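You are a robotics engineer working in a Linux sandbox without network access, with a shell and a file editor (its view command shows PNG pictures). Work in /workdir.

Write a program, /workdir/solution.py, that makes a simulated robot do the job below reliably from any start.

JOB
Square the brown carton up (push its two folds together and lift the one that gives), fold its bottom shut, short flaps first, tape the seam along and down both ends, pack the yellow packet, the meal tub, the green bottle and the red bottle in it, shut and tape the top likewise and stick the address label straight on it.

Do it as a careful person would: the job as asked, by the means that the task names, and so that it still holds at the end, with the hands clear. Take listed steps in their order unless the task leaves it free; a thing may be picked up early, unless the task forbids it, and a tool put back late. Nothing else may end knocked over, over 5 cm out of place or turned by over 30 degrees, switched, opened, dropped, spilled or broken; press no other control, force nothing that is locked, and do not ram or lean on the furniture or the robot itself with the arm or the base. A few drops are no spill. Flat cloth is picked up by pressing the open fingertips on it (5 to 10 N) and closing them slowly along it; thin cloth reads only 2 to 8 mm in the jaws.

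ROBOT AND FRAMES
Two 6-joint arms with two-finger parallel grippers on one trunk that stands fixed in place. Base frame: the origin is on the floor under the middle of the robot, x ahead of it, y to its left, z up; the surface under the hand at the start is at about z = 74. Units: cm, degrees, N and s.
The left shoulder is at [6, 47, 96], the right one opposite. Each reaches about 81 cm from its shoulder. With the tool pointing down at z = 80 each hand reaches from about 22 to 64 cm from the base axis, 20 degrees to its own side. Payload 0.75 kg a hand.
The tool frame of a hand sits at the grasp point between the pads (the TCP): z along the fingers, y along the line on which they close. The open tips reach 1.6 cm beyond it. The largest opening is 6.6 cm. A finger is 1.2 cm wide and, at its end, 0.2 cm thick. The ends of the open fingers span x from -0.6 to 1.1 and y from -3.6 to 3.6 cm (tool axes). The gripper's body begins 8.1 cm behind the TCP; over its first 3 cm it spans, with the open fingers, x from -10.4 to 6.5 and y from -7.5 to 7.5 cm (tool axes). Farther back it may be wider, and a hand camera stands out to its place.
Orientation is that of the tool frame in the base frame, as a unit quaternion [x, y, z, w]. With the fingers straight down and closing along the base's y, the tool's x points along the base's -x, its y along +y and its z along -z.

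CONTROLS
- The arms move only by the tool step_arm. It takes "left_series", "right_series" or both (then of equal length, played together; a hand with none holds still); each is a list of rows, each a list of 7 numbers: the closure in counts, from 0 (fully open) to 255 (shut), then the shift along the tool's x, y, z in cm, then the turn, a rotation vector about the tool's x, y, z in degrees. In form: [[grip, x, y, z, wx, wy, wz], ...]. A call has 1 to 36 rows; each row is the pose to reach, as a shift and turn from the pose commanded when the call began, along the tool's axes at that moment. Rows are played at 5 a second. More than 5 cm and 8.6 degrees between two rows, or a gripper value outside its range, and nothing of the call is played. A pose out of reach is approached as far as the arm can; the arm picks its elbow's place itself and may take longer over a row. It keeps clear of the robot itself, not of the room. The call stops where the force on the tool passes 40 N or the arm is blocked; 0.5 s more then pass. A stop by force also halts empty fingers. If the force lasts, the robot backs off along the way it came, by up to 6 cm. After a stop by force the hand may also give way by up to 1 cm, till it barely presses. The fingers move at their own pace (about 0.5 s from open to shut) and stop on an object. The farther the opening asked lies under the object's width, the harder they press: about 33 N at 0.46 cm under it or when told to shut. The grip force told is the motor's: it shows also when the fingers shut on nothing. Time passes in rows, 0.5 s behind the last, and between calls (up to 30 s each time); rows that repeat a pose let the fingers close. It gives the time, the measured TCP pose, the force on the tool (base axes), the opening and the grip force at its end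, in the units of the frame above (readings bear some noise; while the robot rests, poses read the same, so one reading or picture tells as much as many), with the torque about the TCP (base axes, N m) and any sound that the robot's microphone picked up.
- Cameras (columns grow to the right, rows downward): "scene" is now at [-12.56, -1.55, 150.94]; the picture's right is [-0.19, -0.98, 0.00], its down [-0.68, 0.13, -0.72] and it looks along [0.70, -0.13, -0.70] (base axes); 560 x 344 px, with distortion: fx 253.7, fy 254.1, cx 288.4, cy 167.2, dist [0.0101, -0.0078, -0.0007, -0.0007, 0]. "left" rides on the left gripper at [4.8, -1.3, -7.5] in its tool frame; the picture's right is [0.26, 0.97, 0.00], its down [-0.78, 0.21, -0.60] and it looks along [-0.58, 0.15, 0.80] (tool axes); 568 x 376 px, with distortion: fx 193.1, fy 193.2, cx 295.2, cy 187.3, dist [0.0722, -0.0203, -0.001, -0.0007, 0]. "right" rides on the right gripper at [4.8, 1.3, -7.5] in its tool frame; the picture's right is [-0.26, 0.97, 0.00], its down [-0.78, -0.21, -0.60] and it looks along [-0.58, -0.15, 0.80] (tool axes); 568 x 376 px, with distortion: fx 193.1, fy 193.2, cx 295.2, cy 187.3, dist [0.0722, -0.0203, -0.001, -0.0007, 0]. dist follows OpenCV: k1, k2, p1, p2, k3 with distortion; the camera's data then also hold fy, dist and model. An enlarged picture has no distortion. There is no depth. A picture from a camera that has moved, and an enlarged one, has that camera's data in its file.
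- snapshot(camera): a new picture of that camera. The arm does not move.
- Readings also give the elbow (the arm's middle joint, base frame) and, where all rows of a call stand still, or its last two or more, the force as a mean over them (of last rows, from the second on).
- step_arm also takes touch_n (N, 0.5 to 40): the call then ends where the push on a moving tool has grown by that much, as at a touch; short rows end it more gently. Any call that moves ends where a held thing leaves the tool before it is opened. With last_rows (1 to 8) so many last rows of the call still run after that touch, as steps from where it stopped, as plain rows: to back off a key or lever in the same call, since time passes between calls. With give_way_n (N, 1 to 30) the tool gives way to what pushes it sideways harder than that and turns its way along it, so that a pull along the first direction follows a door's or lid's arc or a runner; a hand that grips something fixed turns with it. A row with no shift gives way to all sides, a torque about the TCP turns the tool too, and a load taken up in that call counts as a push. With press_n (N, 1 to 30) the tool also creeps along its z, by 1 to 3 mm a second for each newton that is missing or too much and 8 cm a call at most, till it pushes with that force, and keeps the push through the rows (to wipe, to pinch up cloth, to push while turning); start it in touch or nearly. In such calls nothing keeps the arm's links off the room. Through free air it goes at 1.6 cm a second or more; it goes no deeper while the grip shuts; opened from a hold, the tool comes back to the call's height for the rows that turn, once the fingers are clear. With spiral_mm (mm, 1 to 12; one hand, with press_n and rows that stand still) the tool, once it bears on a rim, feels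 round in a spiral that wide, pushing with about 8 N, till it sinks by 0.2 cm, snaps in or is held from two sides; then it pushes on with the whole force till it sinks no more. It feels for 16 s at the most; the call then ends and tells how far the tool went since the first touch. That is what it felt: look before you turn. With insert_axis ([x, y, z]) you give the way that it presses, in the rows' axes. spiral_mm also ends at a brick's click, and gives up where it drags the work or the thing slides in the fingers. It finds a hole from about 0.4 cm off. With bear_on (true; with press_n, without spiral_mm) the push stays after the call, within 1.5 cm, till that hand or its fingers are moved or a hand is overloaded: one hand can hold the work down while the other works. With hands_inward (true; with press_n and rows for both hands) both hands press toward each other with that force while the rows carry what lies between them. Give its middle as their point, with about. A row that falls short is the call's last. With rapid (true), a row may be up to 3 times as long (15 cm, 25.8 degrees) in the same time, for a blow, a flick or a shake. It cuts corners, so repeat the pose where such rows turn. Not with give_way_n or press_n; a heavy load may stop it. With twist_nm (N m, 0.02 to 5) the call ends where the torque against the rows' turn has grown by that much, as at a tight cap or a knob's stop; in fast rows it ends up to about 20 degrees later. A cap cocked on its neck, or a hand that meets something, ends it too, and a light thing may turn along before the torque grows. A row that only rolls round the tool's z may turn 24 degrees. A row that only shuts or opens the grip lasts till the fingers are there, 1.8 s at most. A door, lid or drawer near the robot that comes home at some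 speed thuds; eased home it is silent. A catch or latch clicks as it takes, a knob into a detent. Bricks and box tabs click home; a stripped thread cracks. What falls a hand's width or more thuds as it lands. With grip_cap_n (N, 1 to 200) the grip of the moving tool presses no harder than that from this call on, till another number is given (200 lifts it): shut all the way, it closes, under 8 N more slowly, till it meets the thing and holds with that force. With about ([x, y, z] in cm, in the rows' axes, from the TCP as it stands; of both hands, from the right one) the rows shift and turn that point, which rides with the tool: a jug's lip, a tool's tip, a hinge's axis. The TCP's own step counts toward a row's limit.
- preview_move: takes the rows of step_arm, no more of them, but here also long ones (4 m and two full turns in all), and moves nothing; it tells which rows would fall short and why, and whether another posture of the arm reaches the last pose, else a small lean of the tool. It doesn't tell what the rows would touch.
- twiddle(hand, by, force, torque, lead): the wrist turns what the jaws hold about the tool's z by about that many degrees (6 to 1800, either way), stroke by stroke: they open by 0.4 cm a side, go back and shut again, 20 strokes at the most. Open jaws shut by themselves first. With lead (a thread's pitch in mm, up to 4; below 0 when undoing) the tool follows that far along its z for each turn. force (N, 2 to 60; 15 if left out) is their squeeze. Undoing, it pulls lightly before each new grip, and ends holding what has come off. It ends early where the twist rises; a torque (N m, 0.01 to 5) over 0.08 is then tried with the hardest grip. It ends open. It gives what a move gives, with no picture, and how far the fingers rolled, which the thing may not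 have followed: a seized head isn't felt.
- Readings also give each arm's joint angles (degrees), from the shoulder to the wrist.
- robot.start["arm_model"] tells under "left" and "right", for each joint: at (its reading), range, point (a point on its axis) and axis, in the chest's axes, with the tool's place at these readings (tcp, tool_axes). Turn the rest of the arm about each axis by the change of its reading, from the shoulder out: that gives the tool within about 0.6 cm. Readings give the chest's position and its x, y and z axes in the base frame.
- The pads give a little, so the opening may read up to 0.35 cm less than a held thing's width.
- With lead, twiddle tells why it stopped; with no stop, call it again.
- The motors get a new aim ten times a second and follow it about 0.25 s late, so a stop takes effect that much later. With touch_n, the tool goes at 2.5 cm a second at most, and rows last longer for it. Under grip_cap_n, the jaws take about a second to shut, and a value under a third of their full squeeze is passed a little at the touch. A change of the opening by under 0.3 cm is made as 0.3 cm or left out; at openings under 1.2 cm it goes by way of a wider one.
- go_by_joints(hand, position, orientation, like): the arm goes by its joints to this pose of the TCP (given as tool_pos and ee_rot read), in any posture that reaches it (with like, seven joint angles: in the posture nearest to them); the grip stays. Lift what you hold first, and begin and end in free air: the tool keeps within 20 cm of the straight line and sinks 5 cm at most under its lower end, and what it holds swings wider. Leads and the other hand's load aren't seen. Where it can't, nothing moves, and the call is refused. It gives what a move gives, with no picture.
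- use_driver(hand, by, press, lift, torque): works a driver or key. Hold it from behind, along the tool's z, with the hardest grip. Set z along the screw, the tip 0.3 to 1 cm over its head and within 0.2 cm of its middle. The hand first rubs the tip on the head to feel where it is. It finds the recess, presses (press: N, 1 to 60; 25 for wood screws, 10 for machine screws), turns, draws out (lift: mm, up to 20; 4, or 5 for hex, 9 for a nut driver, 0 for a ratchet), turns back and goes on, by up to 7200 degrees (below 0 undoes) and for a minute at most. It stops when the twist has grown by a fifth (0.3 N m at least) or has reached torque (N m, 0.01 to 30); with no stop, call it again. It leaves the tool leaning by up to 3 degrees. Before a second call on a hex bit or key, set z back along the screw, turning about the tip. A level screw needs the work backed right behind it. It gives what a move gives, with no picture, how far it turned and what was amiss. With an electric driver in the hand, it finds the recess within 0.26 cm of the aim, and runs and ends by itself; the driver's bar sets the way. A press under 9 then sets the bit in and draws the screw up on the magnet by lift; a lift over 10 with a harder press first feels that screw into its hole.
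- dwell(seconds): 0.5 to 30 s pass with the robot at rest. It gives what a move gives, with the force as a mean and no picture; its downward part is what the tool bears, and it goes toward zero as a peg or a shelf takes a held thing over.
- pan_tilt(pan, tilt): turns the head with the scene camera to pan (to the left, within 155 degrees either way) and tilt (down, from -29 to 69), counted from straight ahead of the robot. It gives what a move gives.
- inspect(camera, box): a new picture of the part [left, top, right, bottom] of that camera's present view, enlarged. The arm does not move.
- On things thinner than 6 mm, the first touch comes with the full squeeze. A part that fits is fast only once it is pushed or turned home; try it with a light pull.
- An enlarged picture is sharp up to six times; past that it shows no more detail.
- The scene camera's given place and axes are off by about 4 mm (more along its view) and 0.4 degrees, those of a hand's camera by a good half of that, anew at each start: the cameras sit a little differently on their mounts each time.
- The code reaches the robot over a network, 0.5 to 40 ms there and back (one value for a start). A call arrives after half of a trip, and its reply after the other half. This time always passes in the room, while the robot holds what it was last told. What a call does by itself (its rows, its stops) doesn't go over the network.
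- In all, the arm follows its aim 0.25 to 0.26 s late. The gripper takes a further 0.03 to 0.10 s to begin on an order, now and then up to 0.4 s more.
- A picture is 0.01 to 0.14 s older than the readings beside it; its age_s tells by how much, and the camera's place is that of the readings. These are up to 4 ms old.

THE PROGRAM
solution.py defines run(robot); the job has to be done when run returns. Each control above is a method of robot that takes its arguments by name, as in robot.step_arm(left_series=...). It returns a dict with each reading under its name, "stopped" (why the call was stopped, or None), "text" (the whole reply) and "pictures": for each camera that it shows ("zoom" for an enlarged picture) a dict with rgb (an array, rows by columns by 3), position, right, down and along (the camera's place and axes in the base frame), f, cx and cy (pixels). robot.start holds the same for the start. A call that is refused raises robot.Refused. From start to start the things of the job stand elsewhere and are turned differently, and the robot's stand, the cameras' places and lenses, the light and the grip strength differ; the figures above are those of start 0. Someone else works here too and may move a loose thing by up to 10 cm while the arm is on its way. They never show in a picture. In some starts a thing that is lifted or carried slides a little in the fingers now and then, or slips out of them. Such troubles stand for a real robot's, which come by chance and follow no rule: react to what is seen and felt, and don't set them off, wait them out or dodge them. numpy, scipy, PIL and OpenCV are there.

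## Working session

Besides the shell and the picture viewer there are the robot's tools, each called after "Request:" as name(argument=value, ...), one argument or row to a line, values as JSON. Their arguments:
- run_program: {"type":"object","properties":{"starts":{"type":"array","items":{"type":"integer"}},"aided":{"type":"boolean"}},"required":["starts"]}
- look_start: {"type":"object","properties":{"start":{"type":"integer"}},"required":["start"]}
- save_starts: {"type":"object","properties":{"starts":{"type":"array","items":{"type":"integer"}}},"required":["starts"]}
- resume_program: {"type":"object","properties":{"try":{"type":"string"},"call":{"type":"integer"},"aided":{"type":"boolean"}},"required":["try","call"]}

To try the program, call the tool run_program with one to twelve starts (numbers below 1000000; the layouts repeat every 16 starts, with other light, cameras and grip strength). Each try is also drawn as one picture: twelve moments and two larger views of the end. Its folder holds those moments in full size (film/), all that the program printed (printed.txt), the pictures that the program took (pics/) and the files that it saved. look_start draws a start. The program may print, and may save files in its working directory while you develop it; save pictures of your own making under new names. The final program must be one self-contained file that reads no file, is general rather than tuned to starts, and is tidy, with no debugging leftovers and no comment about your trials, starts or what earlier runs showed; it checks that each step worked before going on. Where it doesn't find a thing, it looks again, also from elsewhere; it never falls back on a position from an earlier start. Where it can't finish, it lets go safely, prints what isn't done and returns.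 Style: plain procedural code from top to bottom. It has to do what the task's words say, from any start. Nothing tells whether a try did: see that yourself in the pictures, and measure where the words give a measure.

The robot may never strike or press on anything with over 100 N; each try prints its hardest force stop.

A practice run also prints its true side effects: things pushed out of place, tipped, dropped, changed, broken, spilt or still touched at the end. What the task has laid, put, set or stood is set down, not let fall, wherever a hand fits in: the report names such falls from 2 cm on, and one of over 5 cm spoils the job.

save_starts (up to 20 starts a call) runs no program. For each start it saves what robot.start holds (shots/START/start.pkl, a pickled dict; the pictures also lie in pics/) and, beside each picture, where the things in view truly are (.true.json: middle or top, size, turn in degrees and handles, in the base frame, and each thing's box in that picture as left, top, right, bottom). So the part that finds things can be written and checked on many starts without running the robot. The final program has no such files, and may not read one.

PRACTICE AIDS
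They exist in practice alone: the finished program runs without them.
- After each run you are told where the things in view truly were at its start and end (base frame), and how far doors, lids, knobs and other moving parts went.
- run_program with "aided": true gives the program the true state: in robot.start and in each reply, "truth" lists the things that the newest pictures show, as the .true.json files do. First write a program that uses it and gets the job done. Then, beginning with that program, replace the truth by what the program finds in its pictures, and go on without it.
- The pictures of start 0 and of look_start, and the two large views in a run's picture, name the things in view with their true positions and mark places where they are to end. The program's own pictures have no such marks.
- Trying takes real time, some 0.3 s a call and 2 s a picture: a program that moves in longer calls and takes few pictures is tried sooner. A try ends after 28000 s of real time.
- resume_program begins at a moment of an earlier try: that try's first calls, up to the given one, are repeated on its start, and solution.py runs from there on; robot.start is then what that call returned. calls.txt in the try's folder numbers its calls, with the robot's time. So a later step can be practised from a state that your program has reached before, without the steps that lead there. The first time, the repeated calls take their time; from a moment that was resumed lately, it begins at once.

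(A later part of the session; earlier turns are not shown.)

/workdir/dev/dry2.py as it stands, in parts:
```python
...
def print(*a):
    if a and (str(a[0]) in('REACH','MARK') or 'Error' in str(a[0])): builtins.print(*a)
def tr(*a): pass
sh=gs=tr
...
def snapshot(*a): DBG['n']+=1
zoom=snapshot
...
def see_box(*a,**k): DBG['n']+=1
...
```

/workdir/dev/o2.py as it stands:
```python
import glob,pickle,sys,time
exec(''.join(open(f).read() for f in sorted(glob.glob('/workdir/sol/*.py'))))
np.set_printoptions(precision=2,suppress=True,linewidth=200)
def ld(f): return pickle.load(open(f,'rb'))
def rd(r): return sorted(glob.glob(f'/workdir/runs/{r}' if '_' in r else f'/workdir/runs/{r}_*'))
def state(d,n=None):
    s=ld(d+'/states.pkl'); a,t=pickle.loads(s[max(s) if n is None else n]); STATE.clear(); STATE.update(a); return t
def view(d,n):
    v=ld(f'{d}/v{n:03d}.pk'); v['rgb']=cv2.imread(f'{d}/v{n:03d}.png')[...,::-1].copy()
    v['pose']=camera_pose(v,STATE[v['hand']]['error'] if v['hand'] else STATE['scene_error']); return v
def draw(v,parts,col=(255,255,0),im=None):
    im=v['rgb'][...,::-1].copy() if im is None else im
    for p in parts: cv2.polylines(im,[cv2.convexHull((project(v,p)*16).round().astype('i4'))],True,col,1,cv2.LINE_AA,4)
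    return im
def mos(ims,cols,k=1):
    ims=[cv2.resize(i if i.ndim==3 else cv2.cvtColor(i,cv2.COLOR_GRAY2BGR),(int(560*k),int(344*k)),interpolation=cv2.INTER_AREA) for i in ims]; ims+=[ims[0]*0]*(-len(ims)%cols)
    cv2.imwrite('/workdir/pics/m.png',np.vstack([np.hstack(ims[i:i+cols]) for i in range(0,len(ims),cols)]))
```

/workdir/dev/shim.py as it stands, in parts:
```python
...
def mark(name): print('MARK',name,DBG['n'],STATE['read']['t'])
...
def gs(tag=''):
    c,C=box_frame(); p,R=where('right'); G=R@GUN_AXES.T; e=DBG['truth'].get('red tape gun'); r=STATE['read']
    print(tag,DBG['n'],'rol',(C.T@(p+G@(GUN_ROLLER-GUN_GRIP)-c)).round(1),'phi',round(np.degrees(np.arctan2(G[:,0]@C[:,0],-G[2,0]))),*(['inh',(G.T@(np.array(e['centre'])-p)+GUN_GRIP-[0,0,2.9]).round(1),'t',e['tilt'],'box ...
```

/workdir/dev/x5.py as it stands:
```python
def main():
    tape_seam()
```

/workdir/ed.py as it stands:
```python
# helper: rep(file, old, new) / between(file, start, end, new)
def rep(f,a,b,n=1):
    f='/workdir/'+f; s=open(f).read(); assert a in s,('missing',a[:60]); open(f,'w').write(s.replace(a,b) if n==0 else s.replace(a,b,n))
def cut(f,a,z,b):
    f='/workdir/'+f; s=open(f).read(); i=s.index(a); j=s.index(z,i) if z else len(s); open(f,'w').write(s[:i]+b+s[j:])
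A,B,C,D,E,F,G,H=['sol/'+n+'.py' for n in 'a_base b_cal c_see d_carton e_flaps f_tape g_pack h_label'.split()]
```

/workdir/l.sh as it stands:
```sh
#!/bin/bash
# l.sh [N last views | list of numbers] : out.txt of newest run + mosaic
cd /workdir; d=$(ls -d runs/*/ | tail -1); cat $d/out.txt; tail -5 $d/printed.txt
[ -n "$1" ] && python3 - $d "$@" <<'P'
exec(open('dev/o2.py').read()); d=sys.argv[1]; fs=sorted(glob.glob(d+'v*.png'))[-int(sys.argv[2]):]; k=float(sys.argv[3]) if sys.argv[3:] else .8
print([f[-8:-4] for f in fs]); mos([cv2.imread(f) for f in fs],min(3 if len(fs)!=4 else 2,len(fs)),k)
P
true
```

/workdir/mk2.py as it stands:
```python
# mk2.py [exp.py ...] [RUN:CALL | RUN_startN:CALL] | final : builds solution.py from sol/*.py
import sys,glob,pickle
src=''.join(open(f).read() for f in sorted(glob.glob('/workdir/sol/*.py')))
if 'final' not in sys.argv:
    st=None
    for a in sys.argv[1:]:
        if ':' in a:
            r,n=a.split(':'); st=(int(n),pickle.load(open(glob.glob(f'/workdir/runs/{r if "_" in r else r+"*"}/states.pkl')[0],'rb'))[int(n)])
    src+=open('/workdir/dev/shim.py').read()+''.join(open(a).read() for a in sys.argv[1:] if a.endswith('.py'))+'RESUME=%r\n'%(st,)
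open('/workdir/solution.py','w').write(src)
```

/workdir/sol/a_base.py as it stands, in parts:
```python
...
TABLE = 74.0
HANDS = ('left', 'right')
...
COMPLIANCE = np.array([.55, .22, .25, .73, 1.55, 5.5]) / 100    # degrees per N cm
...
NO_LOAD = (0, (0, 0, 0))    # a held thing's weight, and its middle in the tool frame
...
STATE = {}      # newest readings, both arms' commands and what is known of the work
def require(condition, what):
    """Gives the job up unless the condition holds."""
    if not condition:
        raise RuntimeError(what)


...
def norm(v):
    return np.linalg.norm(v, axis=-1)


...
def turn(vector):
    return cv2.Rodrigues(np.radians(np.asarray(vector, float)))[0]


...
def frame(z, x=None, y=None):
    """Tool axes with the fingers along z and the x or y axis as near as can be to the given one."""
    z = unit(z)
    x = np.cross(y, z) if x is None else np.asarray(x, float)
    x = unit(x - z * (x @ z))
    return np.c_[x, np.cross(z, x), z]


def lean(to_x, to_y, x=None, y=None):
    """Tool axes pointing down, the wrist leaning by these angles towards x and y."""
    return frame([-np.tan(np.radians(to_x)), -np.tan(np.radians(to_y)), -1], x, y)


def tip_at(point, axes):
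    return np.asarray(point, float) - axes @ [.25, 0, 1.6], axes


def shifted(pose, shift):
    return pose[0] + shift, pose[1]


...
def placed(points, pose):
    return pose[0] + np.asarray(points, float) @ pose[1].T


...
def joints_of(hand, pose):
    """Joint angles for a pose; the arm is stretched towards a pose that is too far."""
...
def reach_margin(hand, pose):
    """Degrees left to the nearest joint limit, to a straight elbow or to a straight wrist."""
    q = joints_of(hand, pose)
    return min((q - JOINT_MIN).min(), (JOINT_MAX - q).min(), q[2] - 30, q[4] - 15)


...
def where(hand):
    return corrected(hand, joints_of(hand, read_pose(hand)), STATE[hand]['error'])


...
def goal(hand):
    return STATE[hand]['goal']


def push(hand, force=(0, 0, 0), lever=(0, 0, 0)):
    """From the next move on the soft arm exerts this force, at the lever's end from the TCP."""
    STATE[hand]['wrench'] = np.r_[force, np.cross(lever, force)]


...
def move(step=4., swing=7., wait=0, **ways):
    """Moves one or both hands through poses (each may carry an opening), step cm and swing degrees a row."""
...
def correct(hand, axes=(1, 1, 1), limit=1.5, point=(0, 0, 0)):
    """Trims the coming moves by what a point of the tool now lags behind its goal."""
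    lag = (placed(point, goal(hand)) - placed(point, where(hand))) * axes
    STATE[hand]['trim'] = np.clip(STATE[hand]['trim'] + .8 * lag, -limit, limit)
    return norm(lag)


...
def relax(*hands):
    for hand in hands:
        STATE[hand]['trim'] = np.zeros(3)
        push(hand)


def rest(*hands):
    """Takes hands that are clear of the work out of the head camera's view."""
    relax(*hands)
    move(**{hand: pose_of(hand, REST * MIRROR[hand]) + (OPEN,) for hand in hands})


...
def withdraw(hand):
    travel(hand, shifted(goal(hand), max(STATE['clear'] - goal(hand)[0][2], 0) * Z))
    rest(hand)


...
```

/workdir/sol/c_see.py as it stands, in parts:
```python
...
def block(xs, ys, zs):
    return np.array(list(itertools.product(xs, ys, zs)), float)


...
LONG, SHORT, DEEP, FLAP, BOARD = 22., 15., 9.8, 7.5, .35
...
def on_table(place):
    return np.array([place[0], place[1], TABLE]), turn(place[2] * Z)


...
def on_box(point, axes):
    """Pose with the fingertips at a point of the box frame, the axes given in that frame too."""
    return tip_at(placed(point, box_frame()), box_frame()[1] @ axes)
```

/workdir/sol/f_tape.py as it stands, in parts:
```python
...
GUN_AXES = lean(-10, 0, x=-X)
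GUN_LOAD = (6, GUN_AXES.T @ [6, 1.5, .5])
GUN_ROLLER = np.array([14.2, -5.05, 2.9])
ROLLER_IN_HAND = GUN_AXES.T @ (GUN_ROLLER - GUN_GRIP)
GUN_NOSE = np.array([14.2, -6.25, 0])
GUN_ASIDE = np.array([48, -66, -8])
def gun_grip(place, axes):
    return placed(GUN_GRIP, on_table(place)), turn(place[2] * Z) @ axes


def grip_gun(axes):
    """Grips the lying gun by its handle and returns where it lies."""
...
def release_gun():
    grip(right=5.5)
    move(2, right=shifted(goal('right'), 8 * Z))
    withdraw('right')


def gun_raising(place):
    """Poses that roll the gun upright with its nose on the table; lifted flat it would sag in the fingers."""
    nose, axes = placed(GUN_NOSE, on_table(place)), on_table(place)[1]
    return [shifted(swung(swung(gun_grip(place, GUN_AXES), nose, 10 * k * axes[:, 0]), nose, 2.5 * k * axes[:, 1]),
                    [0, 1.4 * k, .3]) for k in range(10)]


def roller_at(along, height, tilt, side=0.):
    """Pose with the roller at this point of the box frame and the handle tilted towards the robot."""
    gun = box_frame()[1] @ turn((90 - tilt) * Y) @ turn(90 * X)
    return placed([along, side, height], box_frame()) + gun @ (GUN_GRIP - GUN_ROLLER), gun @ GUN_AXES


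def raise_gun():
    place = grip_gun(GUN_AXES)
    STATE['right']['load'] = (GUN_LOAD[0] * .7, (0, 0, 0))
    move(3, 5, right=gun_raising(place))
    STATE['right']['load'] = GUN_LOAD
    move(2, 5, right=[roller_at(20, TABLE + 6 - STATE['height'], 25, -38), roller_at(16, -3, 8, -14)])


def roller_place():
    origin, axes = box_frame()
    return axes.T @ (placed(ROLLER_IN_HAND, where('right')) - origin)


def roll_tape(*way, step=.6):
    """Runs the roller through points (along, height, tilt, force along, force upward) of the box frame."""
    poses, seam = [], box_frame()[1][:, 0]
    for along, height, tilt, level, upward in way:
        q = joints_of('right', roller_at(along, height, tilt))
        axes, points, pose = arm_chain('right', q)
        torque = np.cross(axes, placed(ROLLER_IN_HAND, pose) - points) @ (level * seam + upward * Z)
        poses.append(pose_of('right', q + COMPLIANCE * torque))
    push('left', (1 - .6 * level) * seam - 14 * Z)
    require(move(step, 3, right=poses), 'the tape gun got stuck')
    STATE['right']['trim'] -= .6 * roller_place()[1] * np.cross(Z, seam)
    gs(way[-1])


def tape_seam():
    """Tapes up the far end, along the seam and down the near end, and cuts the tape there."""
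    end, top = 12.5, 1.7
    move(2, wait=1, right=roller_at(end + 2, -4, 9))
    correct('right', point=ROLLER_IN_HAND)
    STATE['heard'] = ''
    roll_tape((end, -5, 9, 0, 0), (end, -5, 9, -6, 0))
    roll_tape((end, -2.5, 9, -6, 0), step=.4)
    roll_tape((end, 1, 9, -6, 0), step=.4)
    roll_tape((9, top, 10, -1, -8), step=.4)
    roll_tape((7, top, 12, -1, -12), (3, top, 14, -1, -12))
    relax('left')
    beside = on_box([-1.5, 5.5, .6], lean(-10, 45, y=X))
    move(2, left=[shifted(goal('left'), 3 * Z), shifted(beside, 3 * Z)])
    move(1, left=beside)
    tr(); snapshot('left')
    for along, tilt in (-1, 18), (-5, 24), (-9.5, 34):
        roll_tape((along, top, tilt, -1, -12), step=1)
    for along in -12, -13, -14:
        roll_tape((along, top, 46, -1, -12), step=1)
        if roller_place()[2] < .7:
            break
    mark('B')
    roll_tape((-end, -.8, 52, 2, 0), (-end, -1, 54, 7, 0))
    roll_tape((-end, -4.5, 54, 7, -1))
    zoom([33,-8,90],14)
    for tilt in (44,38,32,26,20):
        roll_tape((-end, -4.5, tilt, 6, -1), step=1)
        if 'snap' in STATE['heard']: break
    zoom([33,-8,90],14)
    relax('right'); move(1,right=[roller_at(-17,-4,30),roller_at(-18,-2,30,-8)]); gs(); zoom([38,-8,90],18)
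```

Request:
resume_program(
  try="060_start0",
  call=170,
  aided=true,
)

```text
start 0: the program ran to its end; ended at 349 s after 24 calls; force stops 0; side effects: order front bottom is still touched; order gun is still touched; picture: runs/061_start0/film.png
truly, at the start (base frame, cm): yellow packet middle [48.5, 30.7, 75.7], turned -106.0 degrees; brown carton inside top [42.3, -5.0, 81.8], turned -105.0 degrees; meal tub middle [40.2, 18.0, 76.2], turned 96.0 degrees; green bottle middle [47.9, 21.9, 78.2], turned -126.0 degrees; red bottle middle [52.5, 12.1, 78.2], turned -118.0 degrees; address label middle [62.0, 21.0, 81.5], turned -93.0 degrees; brown carton back bottom flap middle [34.1, -18.2, 75.1], turned to 0.0 degrees (shut 90.0, open 0.0); brown carton front bottom flap middle [38.1, -3.8, 74.2], turned to 0.0 degrees (shut 90.0, open 0.0); brown carton back wall middle [42.9, -20.7, 75.1], turned to 178.0 degrees (shut 90.0, open 0.0); brown carton left bottom flap middle [39.4, -0.5, 74.8], turned to 0.0 degrees (shut 90.0, open 0.0); brown carton left wall middle [47.8, -2.8, 74.8], turned to 2.0 degrees (shut 90.0, open 0.0); brown carton back top flap middle [51.7, -23.1, 75.1], turned to 0.0 degrees (shut 90.0, open 0.0); brown carton front top flap middle [55.7, -8.6, 74.2], turned to 0.0 degrees (shut 90.0, open 0.0); brown carton left top flap middle [56.2, -5.1, 74.8], turned to 0.0 degrees (shut 90.0, open 0.0); label feeder middle [64.5, 20.8, 77.7], turned -93.0 degrees
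truly, at the end (base frame, cm): brown carton middle [43.4, 0.1, 86.9], turned 177.0 degrees; yellow packet middle [48.5, 30.7, 75.7], turned -106.0 degrees; brown carton inside top [43.0, -7.5, 91.6], turned 177.0 degrees; meal tub middle [40.2, 18.0, 76.2], turned 96.0 degrees; green bottle middle [47.9, 21.9, 78.2], turned -126.0 degrees; red bottle middle [52.5, 12.1, 78.2], turned -118.0 degrees; address label middle [62.0, 21.0, 81.5], turned -93.0 degrees; brown carton front bottom flap middle [43.2, -3.7, 92.2], turned to 90.3 degrees (shut 90.0, open 0.0); red tape gun middle [21.7, -14.9, 104.7], turned 0.0 degrees; brown carton right bottom flap middle [35.3, -7.2, 91.8], turned to 90.0 degrees (shut 90.0, open 0.0); brown carton back bottom flap middle [42.1, -11.3, 92.2], turned to 90.3 degrees (shut 90.0, open 0.0); brown carton right wall middle [31.5, -6.9, 86.9], turned to 87.5 degrees (shut 90.0, open 0.0); brown carton back wall middle [41.9, -15.2, 86.9], turned to 92.5 degrees (shut 90.0, open 0.0); brown carton front top flap middle [43.4, 0.0, 77.8], turned to 2.3 degrees (shut 90.0, open 0.0); brown carton right top flap middle [31.5, -6.9, 78.1], turned to 0.0 degrees (shut 90.0, open 0.0); brown carton back top flap middle [41.9, -15.1, 77.8], turned to 0.3 degrees (shut 90.0, open 0.0)
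truly, parts that move: brown carton back bottom flap turns from 90 (shut) to 0 (open) degrees: 0 at the start, 0 to 90.3 on the way, 90.3 at the end; brown carton front bottom flap turns from 90 (shut) to 0 (open) degrees: 0 at the start, 0 to 90.3 on the way, 90.3 at the end; brown carton back wall turns from 90 (shut) to 0 (open) degrees: 178 at the start, 92.5 to 178 on the way, 92.5 at the end; brown carton left bottom flap turns from 90 (shut) to 0 (open) degrees: 0 at the start, 0 to 0 on the way, 0 at the end; brown carton left wall turns from 90 (shut) to 0 (open) degrees: 2 at the start, 2 to 2 on the way, 2 at the end; brown carton back top flap turns from 90 (shut) to 0 (open) degrees: 0 at the start, 0 to 2.2 on the way, 0.3 at the end; brown carton front top flap turns from 90 (shut) to 0 (open) degrees: 0 at the start, 0 to 2.3 on the way, 2.3 at the end; brown carton left top flap turns from 90 (shut) to 0 (open) degrees: 0 at the start, 0 to 0 on the way, -0 at the end
```

```bash
cd /workdir && ./l.sh 4 1
```

```text
(12.5, -5, 9, -6, 0) 172 rol [10.8 -0.4 -5.7] phi 4 inh [-0.3  0.7  0.1] t 92 box [ 0.1 -0.1 -0.1] F [ 9  2 -7] T -1.0 g 2.27 
HEARD 173 rip, rip
(12.5, -2.5, 9, -6, 0) 173 rol [10.6 -0.  -3.5] phi 3 inh [-0.3  0.8  0.2] t 92 box [ 0.1 -0.1 -0.1] F [ 6  1 -9] T -0.79 g 2.27 rip, rip
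(12.5, 1, 9, -6, 0) 174 rol [10.6 -0.   0.1] phi 3 inh [-0.3  0.8  0.1] t 91 box [ 0.1 -0.1 -0.1] F [ 6  0 -7] T -0.63 g 2.27 rip
(9, 1.7, 10, -1, -8) 175 rol [10.1 -0.9  0.6] phi 10 inh [-0.2  0.8  0.1] t 92 box [ 0.1 -0.1 -0.1] F [15  5  1] T -0.56 g 2.27 rip
(3, 1.7, 14, -1, -12) 176 rol [ 4.  -0.6  0.5] phi 14 inh [-0.5  1.7  0.1] t 90 box [ 0.1 -0.1 -0.1] F [8 4 2] T -0.54 g 2.7 
 178 bb=90 fb=90 rb=90 ton [43.4, -0.1, 86.9] y177 t90
(-1, 1.7, 18, -1, -12) 180 rol [-1.4  0.4  0.4] phi 16 inh [-0.5  1.6  0. ] t 89 box [ 0.1  0.  -0.1] F [7 4 1] T -0.26 g 2.62 rip
(-5, 1.7, 24, -1, -12) 181 rol [-5.8  0.2  0. ] phi 21 inh [-0.5  1.5 -0. ] t 90 box [ 0.1  0.  -0.1] F [5 5 1] T -0.22 g 2.62 rip
(-9.5, 1.7, 34, -1, -12) 182 rol [-10.7  -0.1  -0.3] phi 29 inh [-0.2  1.4 -0.1] t 90 box [ 0.1  0.  -0.1] F [5 5 0] T -0.21 g 2.54 rip
(-12, 1.7, 46, -1, -12) 183 rol [-13.4  -0.5  -1. ] phi 40 inh [-0.2  1.3 -0.1] t 89 box [ 0.1  0.  -0.1] F [4 6 0] T -0.35 g 2.54 rip
MARK B 183 335.7
(-12.5, -1, 54, 7, 0) 184 rol [-9.7  0.7  1.4] phi 61 inh [0.4 0.3 0.1] t 90 box [ 0.1  0.  -0.1] F [0 0 1] T 0.19 g 2.19 
(-12.5, -4.5, 54, 7, -1) 185 rol [-9.4  1.  -0.4] phi 63 inh [0.1 0.8 0.1] t 90 box [ 0.1  0.  -0.1] F [-1  1  6] T -0.93 g 2.32 rip
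(-12.5, -4.5, 44, 6, -1) 187 rol [-9.4  0.7 -0.5] phi 53 inh [-0.   1.   0.2] t 90 box [ 0.1  0.  -0.1] F [-2  1  0] T -0.98 g 2.35 
(-12.5, -4.5, 38, 6, -1) 188 rol [-9.1  0.4 -0.3] phi 48 inh [-0.1  1.   0.2] t 90 box [ 0.1  0.  -0.1] F [-1  1  2] T -1.09 g 2.35 rip
(-12.5, -4.5, 32, 6, -1) 189 rol [-8.8  0.1 -0.3] phi 43 inh [-0.1  1.1  0.1] t 90 box [ 0.1  0.  -0.1] F [-3 -1  4] T -1.01 g 2.38 
(-12.5, -4.5, 26, 6, -1) 190 rol [-8.4  0.3 -0.2] phi 37 inh [-0.3  1.2  0.2] t 89 box [ 0.1  0.  -0.1] F [-5 -2  9] T -1.23 g 2.43 
(-12.5, -4.5, 20, 6, -1) 191 rol [-8.1 -0.  -0.3] phi 32 inh [-0.3  1.3  0.2] t 90 box [ 0.1  0.  -0.1] F [-4 -3 11] T -1.27 g 2.46 rip
HEARD 193 rip, snap
 193 rol [-17.8  -7.8  -1.5] phi 31 inh [0.5 0.1 0.2] t 92 box [ 0.1  0.1 -0.1] F [ 2  5 -3] T 0.29 g 2.24 rip, snap
END 194 real 101
['v179', 'v186', 'v192', 'v194']
```

View /workdir/pics/m.png

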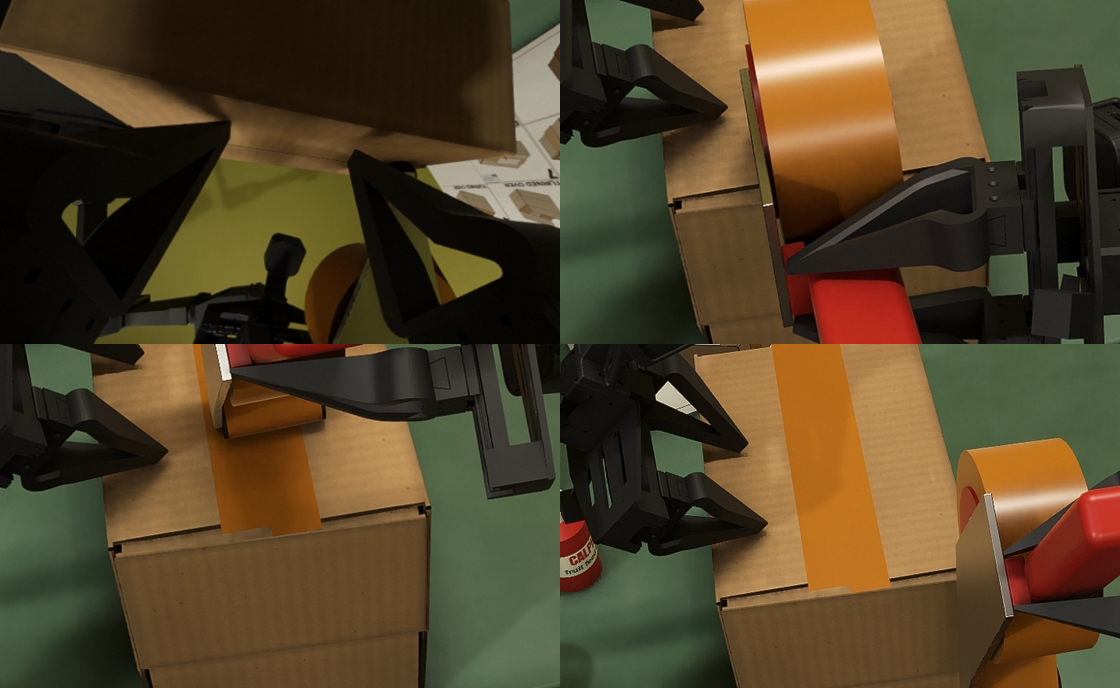

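```bash
cd /workdir && python3 - <<'E'
from ed import *
cut(F,"    STATE['heard'] = ''\n",None,'''    STATE['heard'] = ''
    roll_tape((end, -4.5, 11, 0, 0), (end, -4.5, 11, -5.5, 0))
    roll_tape((end, -2, 11, -5.5, 2), step=.4)
    roll_tape((end, .5, 11, -5.5, 2), step=.4)
    roll_tape((end, 2.2, 11, -4, 2), step=.4)
    roll_tape((10, 2.2, 11, -2, 0), step=.4)
    roll_tape((9, top, 11, -1, -10), (3, top, 11, -1, -10))
    relax('left')
    beside = on_box([-1.5, 5.5, .6], lean(-10, 45, y=X))
    move(2, left=[shifted(goal('left'), 3 * Z), shifted(beside, 3 * Z)])
    move(1, left=beside)
    for along, tilt in (-3, 12), (-9, 14):
        roll_tape((along, top, tilt, -1, -10), step=1)
    roll_tape((-13.5, top, 18, -1, -9))
    roll_tape((-14, 0, 56, 0, 0), (-14, -1.3, 56, 0, 0), step=1.5)
    mark('B')
    roll_tape((-end, -1.3, 56, 6, 0))
    roll_tape((-end, -4.5, 56, 6, -2), step=.4)
    mark('C')
    snapshot('right')
    for tilt in (44,38,32,26,20):
        roll_tape((-end, -4.5, tilt, 6, -1), step=1)
        if 'snap' in STATE['heard']: break
    zoom([33,-8,90],14); snapshot('right')
    relax('right'); move(1,right=[roller_at(-17,-4,30),roller_at(-18,-2,30,-8)]); gs(); zoom([38,-8,90],18)


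''')
rep(F,"q + COMPLIANCE * torque","q + (COMPLIANCE + GUN_PLAY) * torque")
rep(F,"GUN_NOSE =","GUN_PLAY = np.array([0, 0, 0, 0, 0, .04])   # how the gun turns in the fingers, in degrees per N cm\nGUN_NOSE =")
rep(F,"roller_at(end + 2, -4, 9)","roller_at(end + 2, -4, 11)")
E
python3 mk2.py dev/x5.py 060:170 && python3 dev/dry2.py
```

```text
REACH right 183 roll_tape:982 [ 75.  -9. 144. 174.  40. -52.] 24.3
MARK B 183 310.3
MARK C 185 310.3
```

Request:
resume_program(
  try="060_start0",
  call=170,
  aided=true,
)

```text
start 0: the program ran to its end; ended at 349 s after 22 calls; force stops 0; side effects: order front bottom is still touched; order gun is still touched; picture: runs/062_start0/film.png
truly, at the start (base frame, cm): yellow packet middle [48.5, 30.7, 75.7], turned -106.0 degrees; brown carton inside top [42.3, -5.0, 81.8], turned -105.0 degrees; meal tub middle [40.2, 18.0, 76.2], turned 96.0 degrees; green bottle middle [47.9, 21.9, 78.2], turned -126.0 degrees; red bottle middle [52.5, 12.1, 78.2], turned -118.0 degrees; address label middle [62.0, 21.0, 81.5], turned -93.0 degrees; brown carton back bottom flap middle [34.1, -18.2, 75.1], turned to 0.0 degrees (shut 90.0, open 0.0); brown carton front bottom flap middle [38.1, -3.8, 74.2], turned to 0.0 degrees (shut 90.0, open 0.0); brown carton back wall middle [42.9, -20.7, 75.1], turned to 178.0 degrees (shut 90.0, open 0.0); brown carton left bottom flap middle [39.4, -0.5, 74.8], turned to 0.0 degrees (shut 90.0, open 0.0); brown carton left wall middle [47.8, -2.8, 74.8], turned to 2.0 degrees (shut 90.0, open 0.0); brown carton back top flap middle [51.7, -23.1, 75.1], turned to 0.0 degrees (shut 90.0, open 0.0); brown carton front top flap middle [55.7, -8.6, 74.2], turned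 to 0.0 degrees (shut 90.0, open 0.0); brown carton left top flap middle [56.2, -5.1, 74.8], turned to 0.0 degrees (shut 90.0, open 0.0); label feeder middle [64.5, 20.8, 77.7], turned -93.0 degrees
truly, at the end (base frame, cm): brown carton middle [43.4, 0.0, 86.9], turned 177.0 degrees; yellow packet middle [48.5, 30.7, 75.7], turned -106.0 degrees; brown carton inside top [43.0, -7.7, 91.6], turned 177.0 degrees; meal tub middle [40.2, 18.0, 76.2], turned 96.0 degrees; green bottle middle [47.9, 21.9, 78.2], turned -126.0 degrees; red bottle middle [52.5, 12.1, 78.2], turned -118.0 degrees; address label middle [62.0, 21.0, 81.5], turned -93.0 degrees; brown carton front bottom flap middle [43.2, -3.8, 92.2], turned to 90.3 degrees (shut 90.0, open 0.0); red tape gun middle [21.1, -14.9, 104.7], turned -5.0 degrees; brown carton right bottom flap middle [35.3, -7.4, 91.8], turned to 90.0 degrees (shut 90.0, open 0.0); brown carton back bottom flap middle [42.1, -11.5, 92.2], turned to 90.2 degrees (shut 90.0, open 0.0); brown carton right wall middle [31.5, -7.0, 86.9], turned to 87.4 degrees (shut 90.0, open 0.0); brown carton back wall middle [41.9, -15.3, 86.9], turned to 92.6 degrees (shut 90.0, open 0.0); brown carton right top flap middle [31.5, -7.0, 78.1], turned to 0.0 degrees (shut 90.0, open 0.0); brown carton back top flap middle [41.9, -15.2, 77.8], turned to 1.3 degrees (shut 90.0, open 0.0); label feeder middle [64.5, 20.8, 77.7], turned -93.0 degrees
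truly, parts that move: brown carton back bottom flap turns from 90 (shut) to 0 (open) degrees: 0 at the start, 0 to 90.3 on the way, 90.2 at the end; brown carton front bottom flap turns from 90 (shut) to 0 (open) degrees: 0 at the start, 0 to 90.3 on the way, 90.3 at the end; brown carton back wall turns from 90 (shut) to 0 (open) degrees: 178 at the start, 92.6 to 178 on the way, 92.6 at the end; brown carton left bottom flap turns from 90 (shut) to 0 (open) degrees: 0 at the start, 0 to 0 on the way, 0 at the end; brown carton left wall turns from 90 (shut) to 0 (open) degrees: 2 at the start, 2 to 87.4 on the way, 87.4 at the end; brown carton back top flap turns from 90 (shut) to 0 (open) degrees: 0 at the start, 0 to 1.3 on the way, 1.3 at the end; brown carton front top flap turns from 90 (shut) to 0 (open) degrees: 0 at the start, 0 to 1.2 on the way, 1.2 at the end; brown carton left top flap turns from 90 (shut) to 0 (open) degrees: 0 at the start, 0 to 0 on the way, 0 at the end
```

```bash
cd /workdir && ./l.sh 4 1
```

```text
(12.5, -4.5, 11, -5.5, 0) 172 rol [10.  -0.4 -5.1] phi 3 inh [-0.3  0.9  0.1] t 92 box [ 0.1 -0.1 -0.1] F [17  6 -5] T -1.13 g 2.32 
(12.5, -2, 11, -5.5, 2) 173 rol [ 9.8  0.  -2.4] phi 2 inh [-0.4  1.   0.2] t 92 box [ 0.1 -0.1 -0.1] F [ 6  1 -9] T -0.84 g 2.35 rip
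(12.5, 0.5, 11, -5.5, 2) 174 rol [ 9.7 -0.   0.2] phi 2 inh [-0.4  1.   0.1] t 92 box [ 0.1 -0.1 -0.1] F [ 6  1 -8] T -0.72 g 2.35 rip
(12.5, 2.2, 11, -4, 2) 175 rol [9.5 0.8 2. ] phi 3 inh [0.  0.4 0.1] t 93 box [ 0.1  0.  -0.1] F [ 0  0 -8] T 0.08 g 2.19 rip
(10, 2.2, 11, -2, 0) 176 rol [ 8.5 -0.   1.8] phi 7 inh [0.  0.5 0.1] t 93 box [ 0.1  0.  -0.1] F [12  6 -3] T 0.16 g 2.19 
HEARD 177 rip, rip, rip
(3, 1.7, 11, -1, -10) 177 rol [ 2.7 -0.4  1.7] phi 9 inh [0.  0.5 0.1] t 92 box [ 0.1  0.  -0.1] F [7 3 7] T -0.03 g 2.19 rip, rip, rip
(-3, 1.7, 12, -1, -10) 180 rol [-3.4 -0.2  1.7] phi 10 inh [0.  0.5 0.1] t 92 box [ 0.1  0.  -0.1] F [6 4 6] T -0.04 g 2.19 rip
HEARD 181 rip, rip
(-9, 1.7, 14, -1, -10) 181 rol [-9.7 -0.2  1.6] phi 12 inh [0.1 0.4 0. ] t 91 box [ 0.1  0.  -0.1] F [5 4 5] T -0.05 g 2.19 rip, rip
(-13.5, 1.7, 18, -1, -9) 182 rol [-14.8  -0.6  -0.1] phi 14 inh [0.1 0.4 0.1] t 89 box [ 0.1  0.  -0.1] F [ 6  5 -4] T 0.22 g 2.19 
REACH right 183 roll_tape:982 [ 75.  -9. 144. 174.  40. -52.] 24.3
(-14, -1.3, 56, 0, 0) 183 rol [-13.5   0.7  -0.3] phi 58 inh [0.2 0.3 0.1] t 91 box [ 0.1  0.  -0.1] F [2 0 1] T 0.36 g 2.19 
MARK B 183 339.6
(-12.5, -1.3, 56, 6, 0) 184 rol [-11.4   0.6   1.1] phi 64 inh [ 0.4 -0.3  0.4] t 92 box [ 0.1  0.  -0.1] F [-9 -5 -2] T 1.08 g 2.32 rip
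(-12.5, -4.5, 56, 6, -2) 185 rol [-11.3  -0.1  -3. ] phi 62 inh [ 0.3 -0.3  0.6] t 92 box [ 0.1  0.  -0.1] F [-4  1  1] T 0.84 g 2.32 rip
MARK C 185 343.7
(-12.5, -4.5, 44, 6, -1) 187 rol [-10.9  -0.   -3.1] phi 52 inh [ 0.3 -0.4  0.5] t 90 box [ 0.1  0.  -0.1] F [ -6   1 -12] T 0.97 g 2.35 
HEARD 188 snap
(-12.5, -4.5, 38, 6, -1) 188 rol [-10.7   0.1  -3. ] phi 46 inh [ 0.3 -0.3  0.5] t 90 box [ 0.1  0.  -0.1] F [-7  1 -9] T 0.97 g 2.35 snap
 191 rol [-17.9  -7.6  -1.5] phi 31 inh [ 0.2 -0.3  0.4] t 90 box [ 0.1  0.  -0.1] F [ 2  5 -5] T 0.15 g 2.35 
END 192 real 92
['v186', 'v189', 'v190', 'v192']
```

View /workdir/pics/m.png

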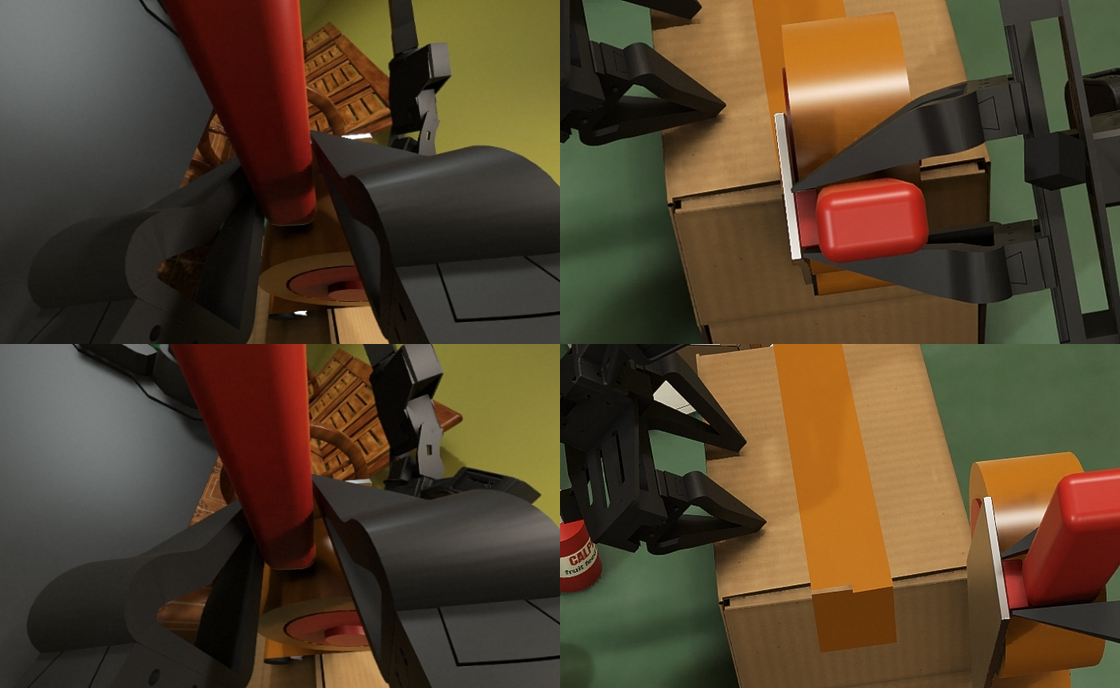

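```bash
cd /workdir && ls runs/062_start0/film; python3 -c "
import cv2
im=cv2.imread('runs/062_start0/film.png'); print(im.shape); h=im.shape[0]; cv2.imwrite('pics/m.png',im[int(h*.58):])"
```

```text
00_305s.png
01_305s.png
02_322s.png
03_322s.png
04_322s.png
05_322s.png
06_340s.png
07_340s.png
08_340s.png
09_340s.png
10_349s.png
11_349s.png
(1000, 1280, 3)
```

View /workdir/pics/m.png

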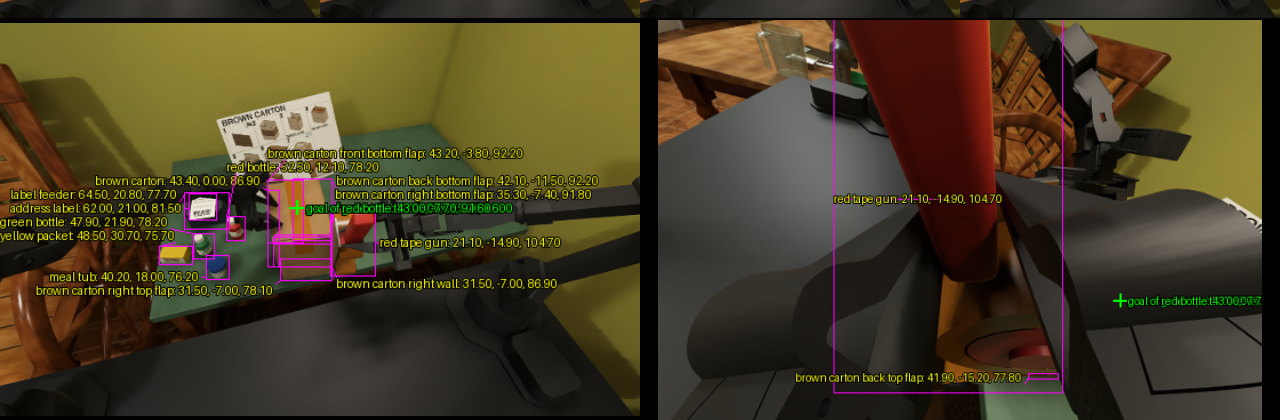

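```bash
cd /workdir && python3 - <<'E'
import json,glob,numpy as np
L={}
for s in range(16):
    T={}
    for f in glob.glob(f'shots/{s}/pics/*.true.json')+glob.glob(f'shots/{s}/*.true.json'):
        d=json.load(open(f)); d=d if isinstance(d,list) else d.get('things',d)
        for e in d: T[e['name']]=e
    L[s]={k:[*T[k]['centre'][:2],T[k].get('yaw',0)] for k in ('yellow packet','meal tub','green bottle','red bottle','address label','red tape gun') if k in T}
    print(s,*[f"{k.split()[-2][:3]}({v[0]:.0f},{v[1]:.0f}"+(f",{v[2]:.0f}" if k[0] in 'ya' or 'gun' in k else '')+f")" for k,v in L[s].items()])
json.dump(L,open('dev/layouts.json','w'))
E
sed -n '/^def calibrate/,$p' sol/b_cal.py; grep -n "^def \|^PAN\|^[A-Z_, ]* =" sol/b_cal.py
```

```text
0 yel(48,31,-106) mea(40,18) gre(48,22) red(52,12) add(62,21,-93)
1 yel(53,28,-81) mea(41,14) gre(49,16) red(35,24) add(63,14,-88)
2 yel(46,29,92) mea(32,29) gre(36,15) red(28,19) add(59,18,-101)
3 yel(53,27,-5) mea(53,12) gre(40,14) red(43,24) add(64,14,-112)
4 yel(43,28,136) mea(58,28) gre(49,11) red(41,14) add(60,16,-93)
5 yel(58,31,32) mea(49,13) gre(40,11) red(50,25) add(63,18,-102)
6 yel(55,32,-180) mea(50,24) gre(34,22) red(49,14) add(61,17,-90)
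7 yel(57,30,31) mea(50,15) gre(40,20) red(39,31) add(61,17,-90)
8 yel(51,29,99) mea(46,15) gre(38,12) red(43,24) add(61,20,-107)
9 yel(49,28,153) mea(38,10) gre(32,20) red(34,29) add(47,15,-85)
10 yel(47,32,40) mea(34,29) gre(44,13) red(36,18) add(61,17,-90) tap(51,-42,10)
11 yel(46,27,21) mea(58,28) gre(39,17) red(38,28) add(61,17,-90)
12 yel(41,27,-143) mea(46,12) gre(33,18) red(33,26) add(56,17,-90)
13 yel(64,27,161) mea(38,11) gre(39,22) red(39,30) add(52,15,-91)
14 yel(51,13,-40) mea(34,16) gre(50,22) red(42,33) add(61,17,-90)
15 yel(38,29,-51) mea(46,12) gre(37,12) red(50,23) add(60,23,-87)
def calibrate():
    """Looks at the table from many postures to learn where hands and cameras truly are."""
    call('pan_tilt', pan=PAN, tilt=TILT)
    rest(*HANDS)
    views = [snapshot('scene'), zoom([48, -13, 75], 27), zoom([76, -10, 82], 30), zoom([50, 18, 77], 27)]
    for hand in HANDS:
        for q in SURVEY[hand]:
            move(wait=2, **{hand: pose_of(hand, q * MIRROR[hand])})
            views.append(snapshot(hand))
        rest(hand)
    errors = solve_errors(views)
    STATE['left']['error'], STATE['right']['error'], STATE['scene_error'] = np.split(errors, [15, 30])


3:PAN, TILT = -15, 48
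4:SURVEY = {
12:ERROR_SIZES = np.array(([1.2, .5, .5, 3, 3, 3] + [.7] * 3 + [.15] * 6) * 2 + [.5] * 3 + [.35] * 3)
15:def camera_pose(view, error):
22:def make_view(picture, hand=None):
36:def snapshot(camera):
43:def zoom(point, half_width):
54:def project(view, points):
64:def sight_lines(view, pixels):
70:def common_features(views):
91:def feature_lines(views, features, errors):
99:def feature_misses(views, features, errors):
106:def solve_errors(views):
131:def calibrate():
```

```bash
cd /workdir && cat > /tmp/a.py <<'E'
exec(open('dev/o2.py').read())
def filled(xs,ys,zs): return block(*[np.linspace(a,b,int(b-a)+2) for a,b in (xs,ys,zs)])
def hand_points(g):
    rail=max(6,g/2+4.2)
    P=[filled((-2.5,2.5),(-rail,rail),(-10,-8.1)),filled((-10.4,-6),(-2.2,2.2),(-12,-9.6)),filled((4.5,6.5),(-2.6,1),(-9.5,-7.2)),filled((-3,3),(-3,3),(-22,-10))]
    for t in np.linspace(0,1,10):
        P.append(block((-.5-2.2*t,1+1.8*t),(-g/2-.3-3.5*t,-g/2,g/2,g/2+.3+3.5*t),(1.6-9*t,)))
    return np.vstack(P)
def clearance(P,obs):
    best=9
    for place,half,top in obs:
        o,A=on_table(place); L=(P-o)@A; d=np.c_[abs(L[:,:2])-half,L[:,2]-top]
        best=min(best,(norm(np.maximum(d,0))+np.minimum(d.max(1),0)).min())
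    return best
for B in ((39,-5.5),(39,-3)):
  print(B)
  obs=[((B[0]+x,B[1]+y,0),h,t) for x,y,h,t in((16,0,(5,7.5),17.8),(-16,0,(5,7.5),17.8),(0,12.5,(11,5),18.2),(0,-12.5,(11,5),11.5))]
  for name,g,z,spots in (('packet',5.3,.75+3.1,[(0,-3.2),(2,-3.2),(3,-3.2),(-3,-3.2),(-5,-3),(5,0),(5,-2)]),('tub',6.3,.75+3.9,[(-3,-3.5),(-4.5,-3.7),(-6,-3.7),(-7,-3.7),(0,-3.5),(6,-3.5),(7,0)]),('body',5,.75+5.2,[(7.5,-4),(7.5,0),(7.5,2),(-7.5,-4),(0,-2)]),('cap',3.4,.75+8.6,[(7.5,-3.5),(7.5,1.5),(7.5,3),(-7.5,-4),(-7.5,0),(0,1),(2,2.5)])):
    H=hand_points(g); o=[]
    for s in spots:
        best=(-9,0,0)
        for a in range(0,360,10):
            for l in range(0,46,5):
                R=turn(a*Z)@lean(l,0,x=X); p=(np.array([B[0]+s[0],B[1]+s[1],TABLE+z]),R)
                if reach_margin('left',p)>0 and reach_margin('left',shifted(p,8*Z))>-8: best=max(best,(round(clearance(placed(H,p),obs),1),a,l))
        o.append(f'{s}:{best[0]:.1f}@{best[1]}/{best[2]}')
    print(' ',name,*o)
E
python3 /tmp/a.py
```

```text
(39, -5.5)
  packet (0, -3.2):1.6@110/20 (2, -3.2):1.6@110/20 (3, -3.2):1.6@110/20 (-3, -3.2):1.2@80/15 (-5, -3):0.9@50/25 (5, 0):0.6@180/35 (5, -2):0.3@150/25
  tub (-3, -3.5):1.2@70/20 (-4.5, -3.7):0.7@60/25 (-6, -3.7):0.4@50/30 (-7, -3.7):-0.3@50/35 (0, -3.5):1.6@110/20 (6, -3.5):0.4@130/30 (7, 0):0.1@180/45
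  body (7.5, -4):0.2@140/40 (7.5, 0):0.8@180/45 (7.5, 2):-0.4@190/45 (-7.5, -4):-0.0@50/35 (0, -2):1.4@130/15
  cap (7.5, -3.5):1.2@150/45 (7.5, 1.5):-0.0@180/45 (7.5, 3):-0.7@190/45 (-7.5, -4):0.7@50/40 (-7.5, 0):-0.1@30/15 (0, 1):0.8@190/25 (2, 2.5):0.5@200/40
(39, -3)
  packet (0, -3.2):2.0@90/15 (2, -3.2):2.0@90/15 (3, -3.2):1.6@110/20 (-3, -3.2):1.5@70/15 (-5, -3):0.9@50/25 (5, 0):0.6@180/35 (5, -2):0.3@150/25
  tub (-3, -3.5):1.2@70/20 (-4.5, -3.7):0.7@60/25 (-6, -3.7):0.4@50/30 (-7, -3.7):-0.2@40/35 (0, -3.5):2.3@90/15 (6, -3.5):0.4@130/30 (7, 0):0.1@180/45
  body (7.5, -4):0.2@140/40 (7.5, 0):0.8@180/45 (7.5, 2):0.3@200/40 (-7.5, -4):0.2@40/40 (0, -2):1.7@120/10
  cap (7.5, -3.5):1.2@150/45 (7.5, 1.5):0.8@190/45 (7.5, 3):0.2@200/45 (-7.5, -4):1.0@40/40 (-7.5, 0):1.5@0/10 (0, 1):1.3@200/25 (2, 2.5):1.4@210/40
```

```bash
cd /workdir && cat > /tmp/a.py <<'E'
exec(open('dev/o2.py').read())
def on_wall(side,place,height,roll,sx):
    body=np.array([place[0],place[1],TABLE+height]),turn(place[2]*Z)@turn(roll*Y)
    s=np.radians(42*np.cos(np.radians(roll))**3)
    return tip_at(placed([0,side*7.85,0],body),body[1]@frame([0,-side*np.cos(s),-np.sin(s)],x=sx*Z))
for side,h in((1,'left'),(-1,'right')):
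  for d in(1,-1):
    for sx in(1,-1):
        P=[on_wall(side,(43,-8.5,-3),9.2,0,sx)]+[on_wall(side,(42,-8,0),19,d*r,sx) for r in range(0,181,30)]+[on_wall(side,(39,-4.5,0),9.2,d*180,sx)]
        Q=np.array([joints_of(h,p) for p in P]).round().astype(int)
        print(h,d,sx,'m',round(min(reach_margin(h,p) for p in P)),'q5',Q[:,3],'q6',Q[:,4].min(),'q7',Q[:,5])
E
python3 /tmp/a.py
```

```text
left 1 1 m 15 q5 [ -63  -53  -77 -110 -118 -122 -108  -52  -74] q6 32 q7 [ -83  -99 -101 -102 -126 -154  159   80  108]
left 1 -1 m 18 q5 [ -62  -52  -77 -109 -117 -121 -109  -53  -74] q6 33 q7 [ 96  80  78  77  53  25 -20 -99 -70]
left -1 1 m 18 q5 [ -63  -53 -109 -121 -117 -109  -77  -52  -74] q6 33 q7 [-83 -99 -20  25  53  77  78  80 108]
left -1 -1 m 15 q5 [ -62  -52 -108 -122 -118 -110  -77  -53  -74] q6 32 q7 [  96   80  159 -154 -126 -102 -101  -99  -70]
right 1 1 m 8 q5 [ 73  59  72  96 103 106  99  59  76] q6 42 q7 [  58   77   87   96  122  151 -166 -102 -121]
right 1 -1 m 27 q5 [ 73  59  72  96 102 106 100  59  77] q6 42 q7 [-121 -102  -92  -83  -58  -29   13   77   58]
right -1 1 m 27 q5 [ 73  59 100 106 102  96  72  59  76] q6 42 q7 [  58   77   13  -29  -58  -83  -92 -102 -121]
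right -1 -1 m 8 q5 [ 73  59  99 106 103  96  72  59  77] q6 42 q7 [-121 -102 -166  151  122   96   87   77   58]
```

```bash
cd /workdir && python3 - <<'E'
from ed import *
cut(F,"def raise_gun","def roller_place",'''def raise_gun():
    place = grip_gun(GUN_AXES)
    STATE['right']['load'] = GUN_ON_NOSE
    move(3, 5, right=gun_raising(place))
    STATE['right']['load'] = GUN_LOAD
    move(2, 5, right=[shifted(goal('right'), [0, 3, 4]), roller_at(16, -3, 11, -14)])


def lay_gun(place):
    """Lays the upright gun down on its side at the place."""
    way = gun_raising(place)[::-1]
    move(2.5, 5, wait=1, right=[roller_at(2, 0, 35, -16), shifted(way[0], 3 * Z)])
    correct('right', point=ROLLER_IN_HAND)
    move(.6, right=way[0])
    relax('right')
    STATE['right']['load'] = GUN_ON_NOSE
    move(3, 5, right=way)
    STATE['right']['load'] = NO_LOAD
    move(wait=1, right=gun_grip(place, GUN_AXES))
    gs('laid')
    release_gun()


''')
rep(F,"GUN_ROLLER =","GUN_ON_NOSE = (4.2, (0, 0, 0))\nGUN_ROLLER =")
cut(F,"    move(2, wait=1, right=roller_at(end + 2",None,'''    STATE['heard'] = ''
    for press in 5.5, 7:
        move(2, wait=1, right=roller_at(end + 2, -4.2, 11))
        correct('right', point=ROLLER_IN_HAND)
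        roll_tape((end, -4.2, 11, 0, 0), (end, -4.2, 11, -press, 0))
        roll_tape((end, -2, 11, -press, 2), (end, .5, 11, -press, 2), step=.4)
        if 'rip' in STATE['heard']:
            break
    require('rip' in STATE['heard'], 'the tape did not stick')
    roll_tape((end, 2.2, 11, -4, 2), (10.5, 2.2, 11, -2, 0), step=.4)
    roll_tape((10, top, 11, -1, -10), (3, top, 11, -1, -10))
    relax('left')
    beside = on_box([-1.5, 5.5, .6], lean(-10, 45, y=X))
    move(2, left=[shifted(goal('left'), 3 * Z), shifted(beside, 3 * Z)])
    move(1, left=beside)
    roll_tape((-3, top, 12, -1, -10), step=1)
    roll_tape((-9, top, 14, -1, -10), step=1)
    roll_tape((-13.5, top, 18, -1, -9))
    roll_tape((-14, 0, 50, 0, 0), (-14, -1.6, 54, 0, -2), step=1.5)
    roll_tape((-end, -1.6, 54, 6, -1))
    roll_tape((-end, -4.9, 54, 6, -2), step=.4)
    require('snap' not in STATE['heard'], 'the tape parted too early')
    for tilt in 38, 31, 24:
        roll_tape((-end, -4.9, tilt, 6, -1), step=1)
        if 'snap' in STATE['heard']:
            break
    relax('right')
    move(1.5, 4, right=[roller_at(-15, -4.5, 35), roller_at(-14, -2, 35, -14)])
    relax('left')
    move(2, left=shifted(where('left'), 6 * Z))
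    withdraw('left')


''')
open('sol/g_pack.py','w').write('''# ---------------------------------------------------------------- carrying and packing the carton

PACK_SPOT = np.array([39, -4.5, 0])
HALF_HEIGHT = 9.2


def on_walls(place, up=0., roll=0., out=0.):
    """Poses of both hands with their open fingertips on the long walls of the lifted and rolled carton."""
    body = shifted(on_table(place), (HALF_HEIGHT + up) * Z)[0], turn(place[2] * Z) @ turn(-roll * Y)
    slope = np.radians(48 * np.cos(np.radians(roll)) ** 3)
    reach = SHORT / 2 + BOARD + .8 * abs(np.sin(slope)) + out
    return {hand: tip_at(placed(side * reach * Y, body), body[1] @ frame([0, -side, -np.tan(slope)], x=Z))
            for hand, side in zip(HANDS, (1, -1))}


def move_both(steps, **pace):
    require(move(**pace, **{hand: [step[hand] for step in steps] for hand in HANDS}), 'the carton got stuck')


def carry_box(target, flip):
    """Takes the carton between both hands and sets it down at the target, turned over if asked."""
    place, roll = STATE['box'][:3], 0 if flip else 180
    relax(*HANDS)
    move_both([on_walls(place, 14, roll, 5), on_walls(place, .5, roll, 1.5)], wait=1)
    for hand in HANDS:
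        correct(hand)
    move_both([on_walls(place, 0, roll)], step=.5)
    inward = turn(place[2] * Z) @ Y
    for force in 4, 8:
        push('left', -force * inward)
        push('right', force * inward)
        move_both([on_walls(place, 0, roll)])
    sh('sq'); tr()
    if flip:
        middle = (place + target) / 2
        move_both([on_walls(place, 3), on_walls(middle, 9)], step=1.5)
        sh('up'); tr()
        move_both([on_walls(middle, 9, angle) for angle in range(5, 91, 5)], swing=5)
        sh('90'); tr(); zoom([41,-7,90],30)
        move_both([on_walls(middle, 9, angle) for angle in range(95, 181, 5)], swing=5)
        sh('180'); tr(); zoom([41,-7,90],30)
        move_both([on_walls(target, 2, 180)], step=1.5)
    move_both([on_walls(target, -.3 * flip, 180)], step=.5, swing=1, wait=1)
    sh('dn'); tr(); zoom([41,-7,85],30)
    for hand in HANDS:
        push(hand)
    move_both([on_walls(target, 0, 180, 1.5)], step=.5)
    move_both([on_walls(target, 14, 180, 5)])
    STATE.update(box=np.r_[target, 0, STATE['box'][4:] * (not flip)], height=TABLE + 10.35)
    rest(*HANDS)
    see_box()


''')
E
echo "def main():
    tape_seam(); mark('taped'); lay_gun(GUN_ASIDE); see_box([90]*4); mark('laid'); carry_box(PACK_SPOT,True); mark('flipped')" > dev/x5.py; python3 mk2.py dev/x5.py 060:170 && python3 dev/dry2.py
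```

```text
Error ['tape_seam:1014', 'require:35'] RuntimeError: the tape did not stick
```

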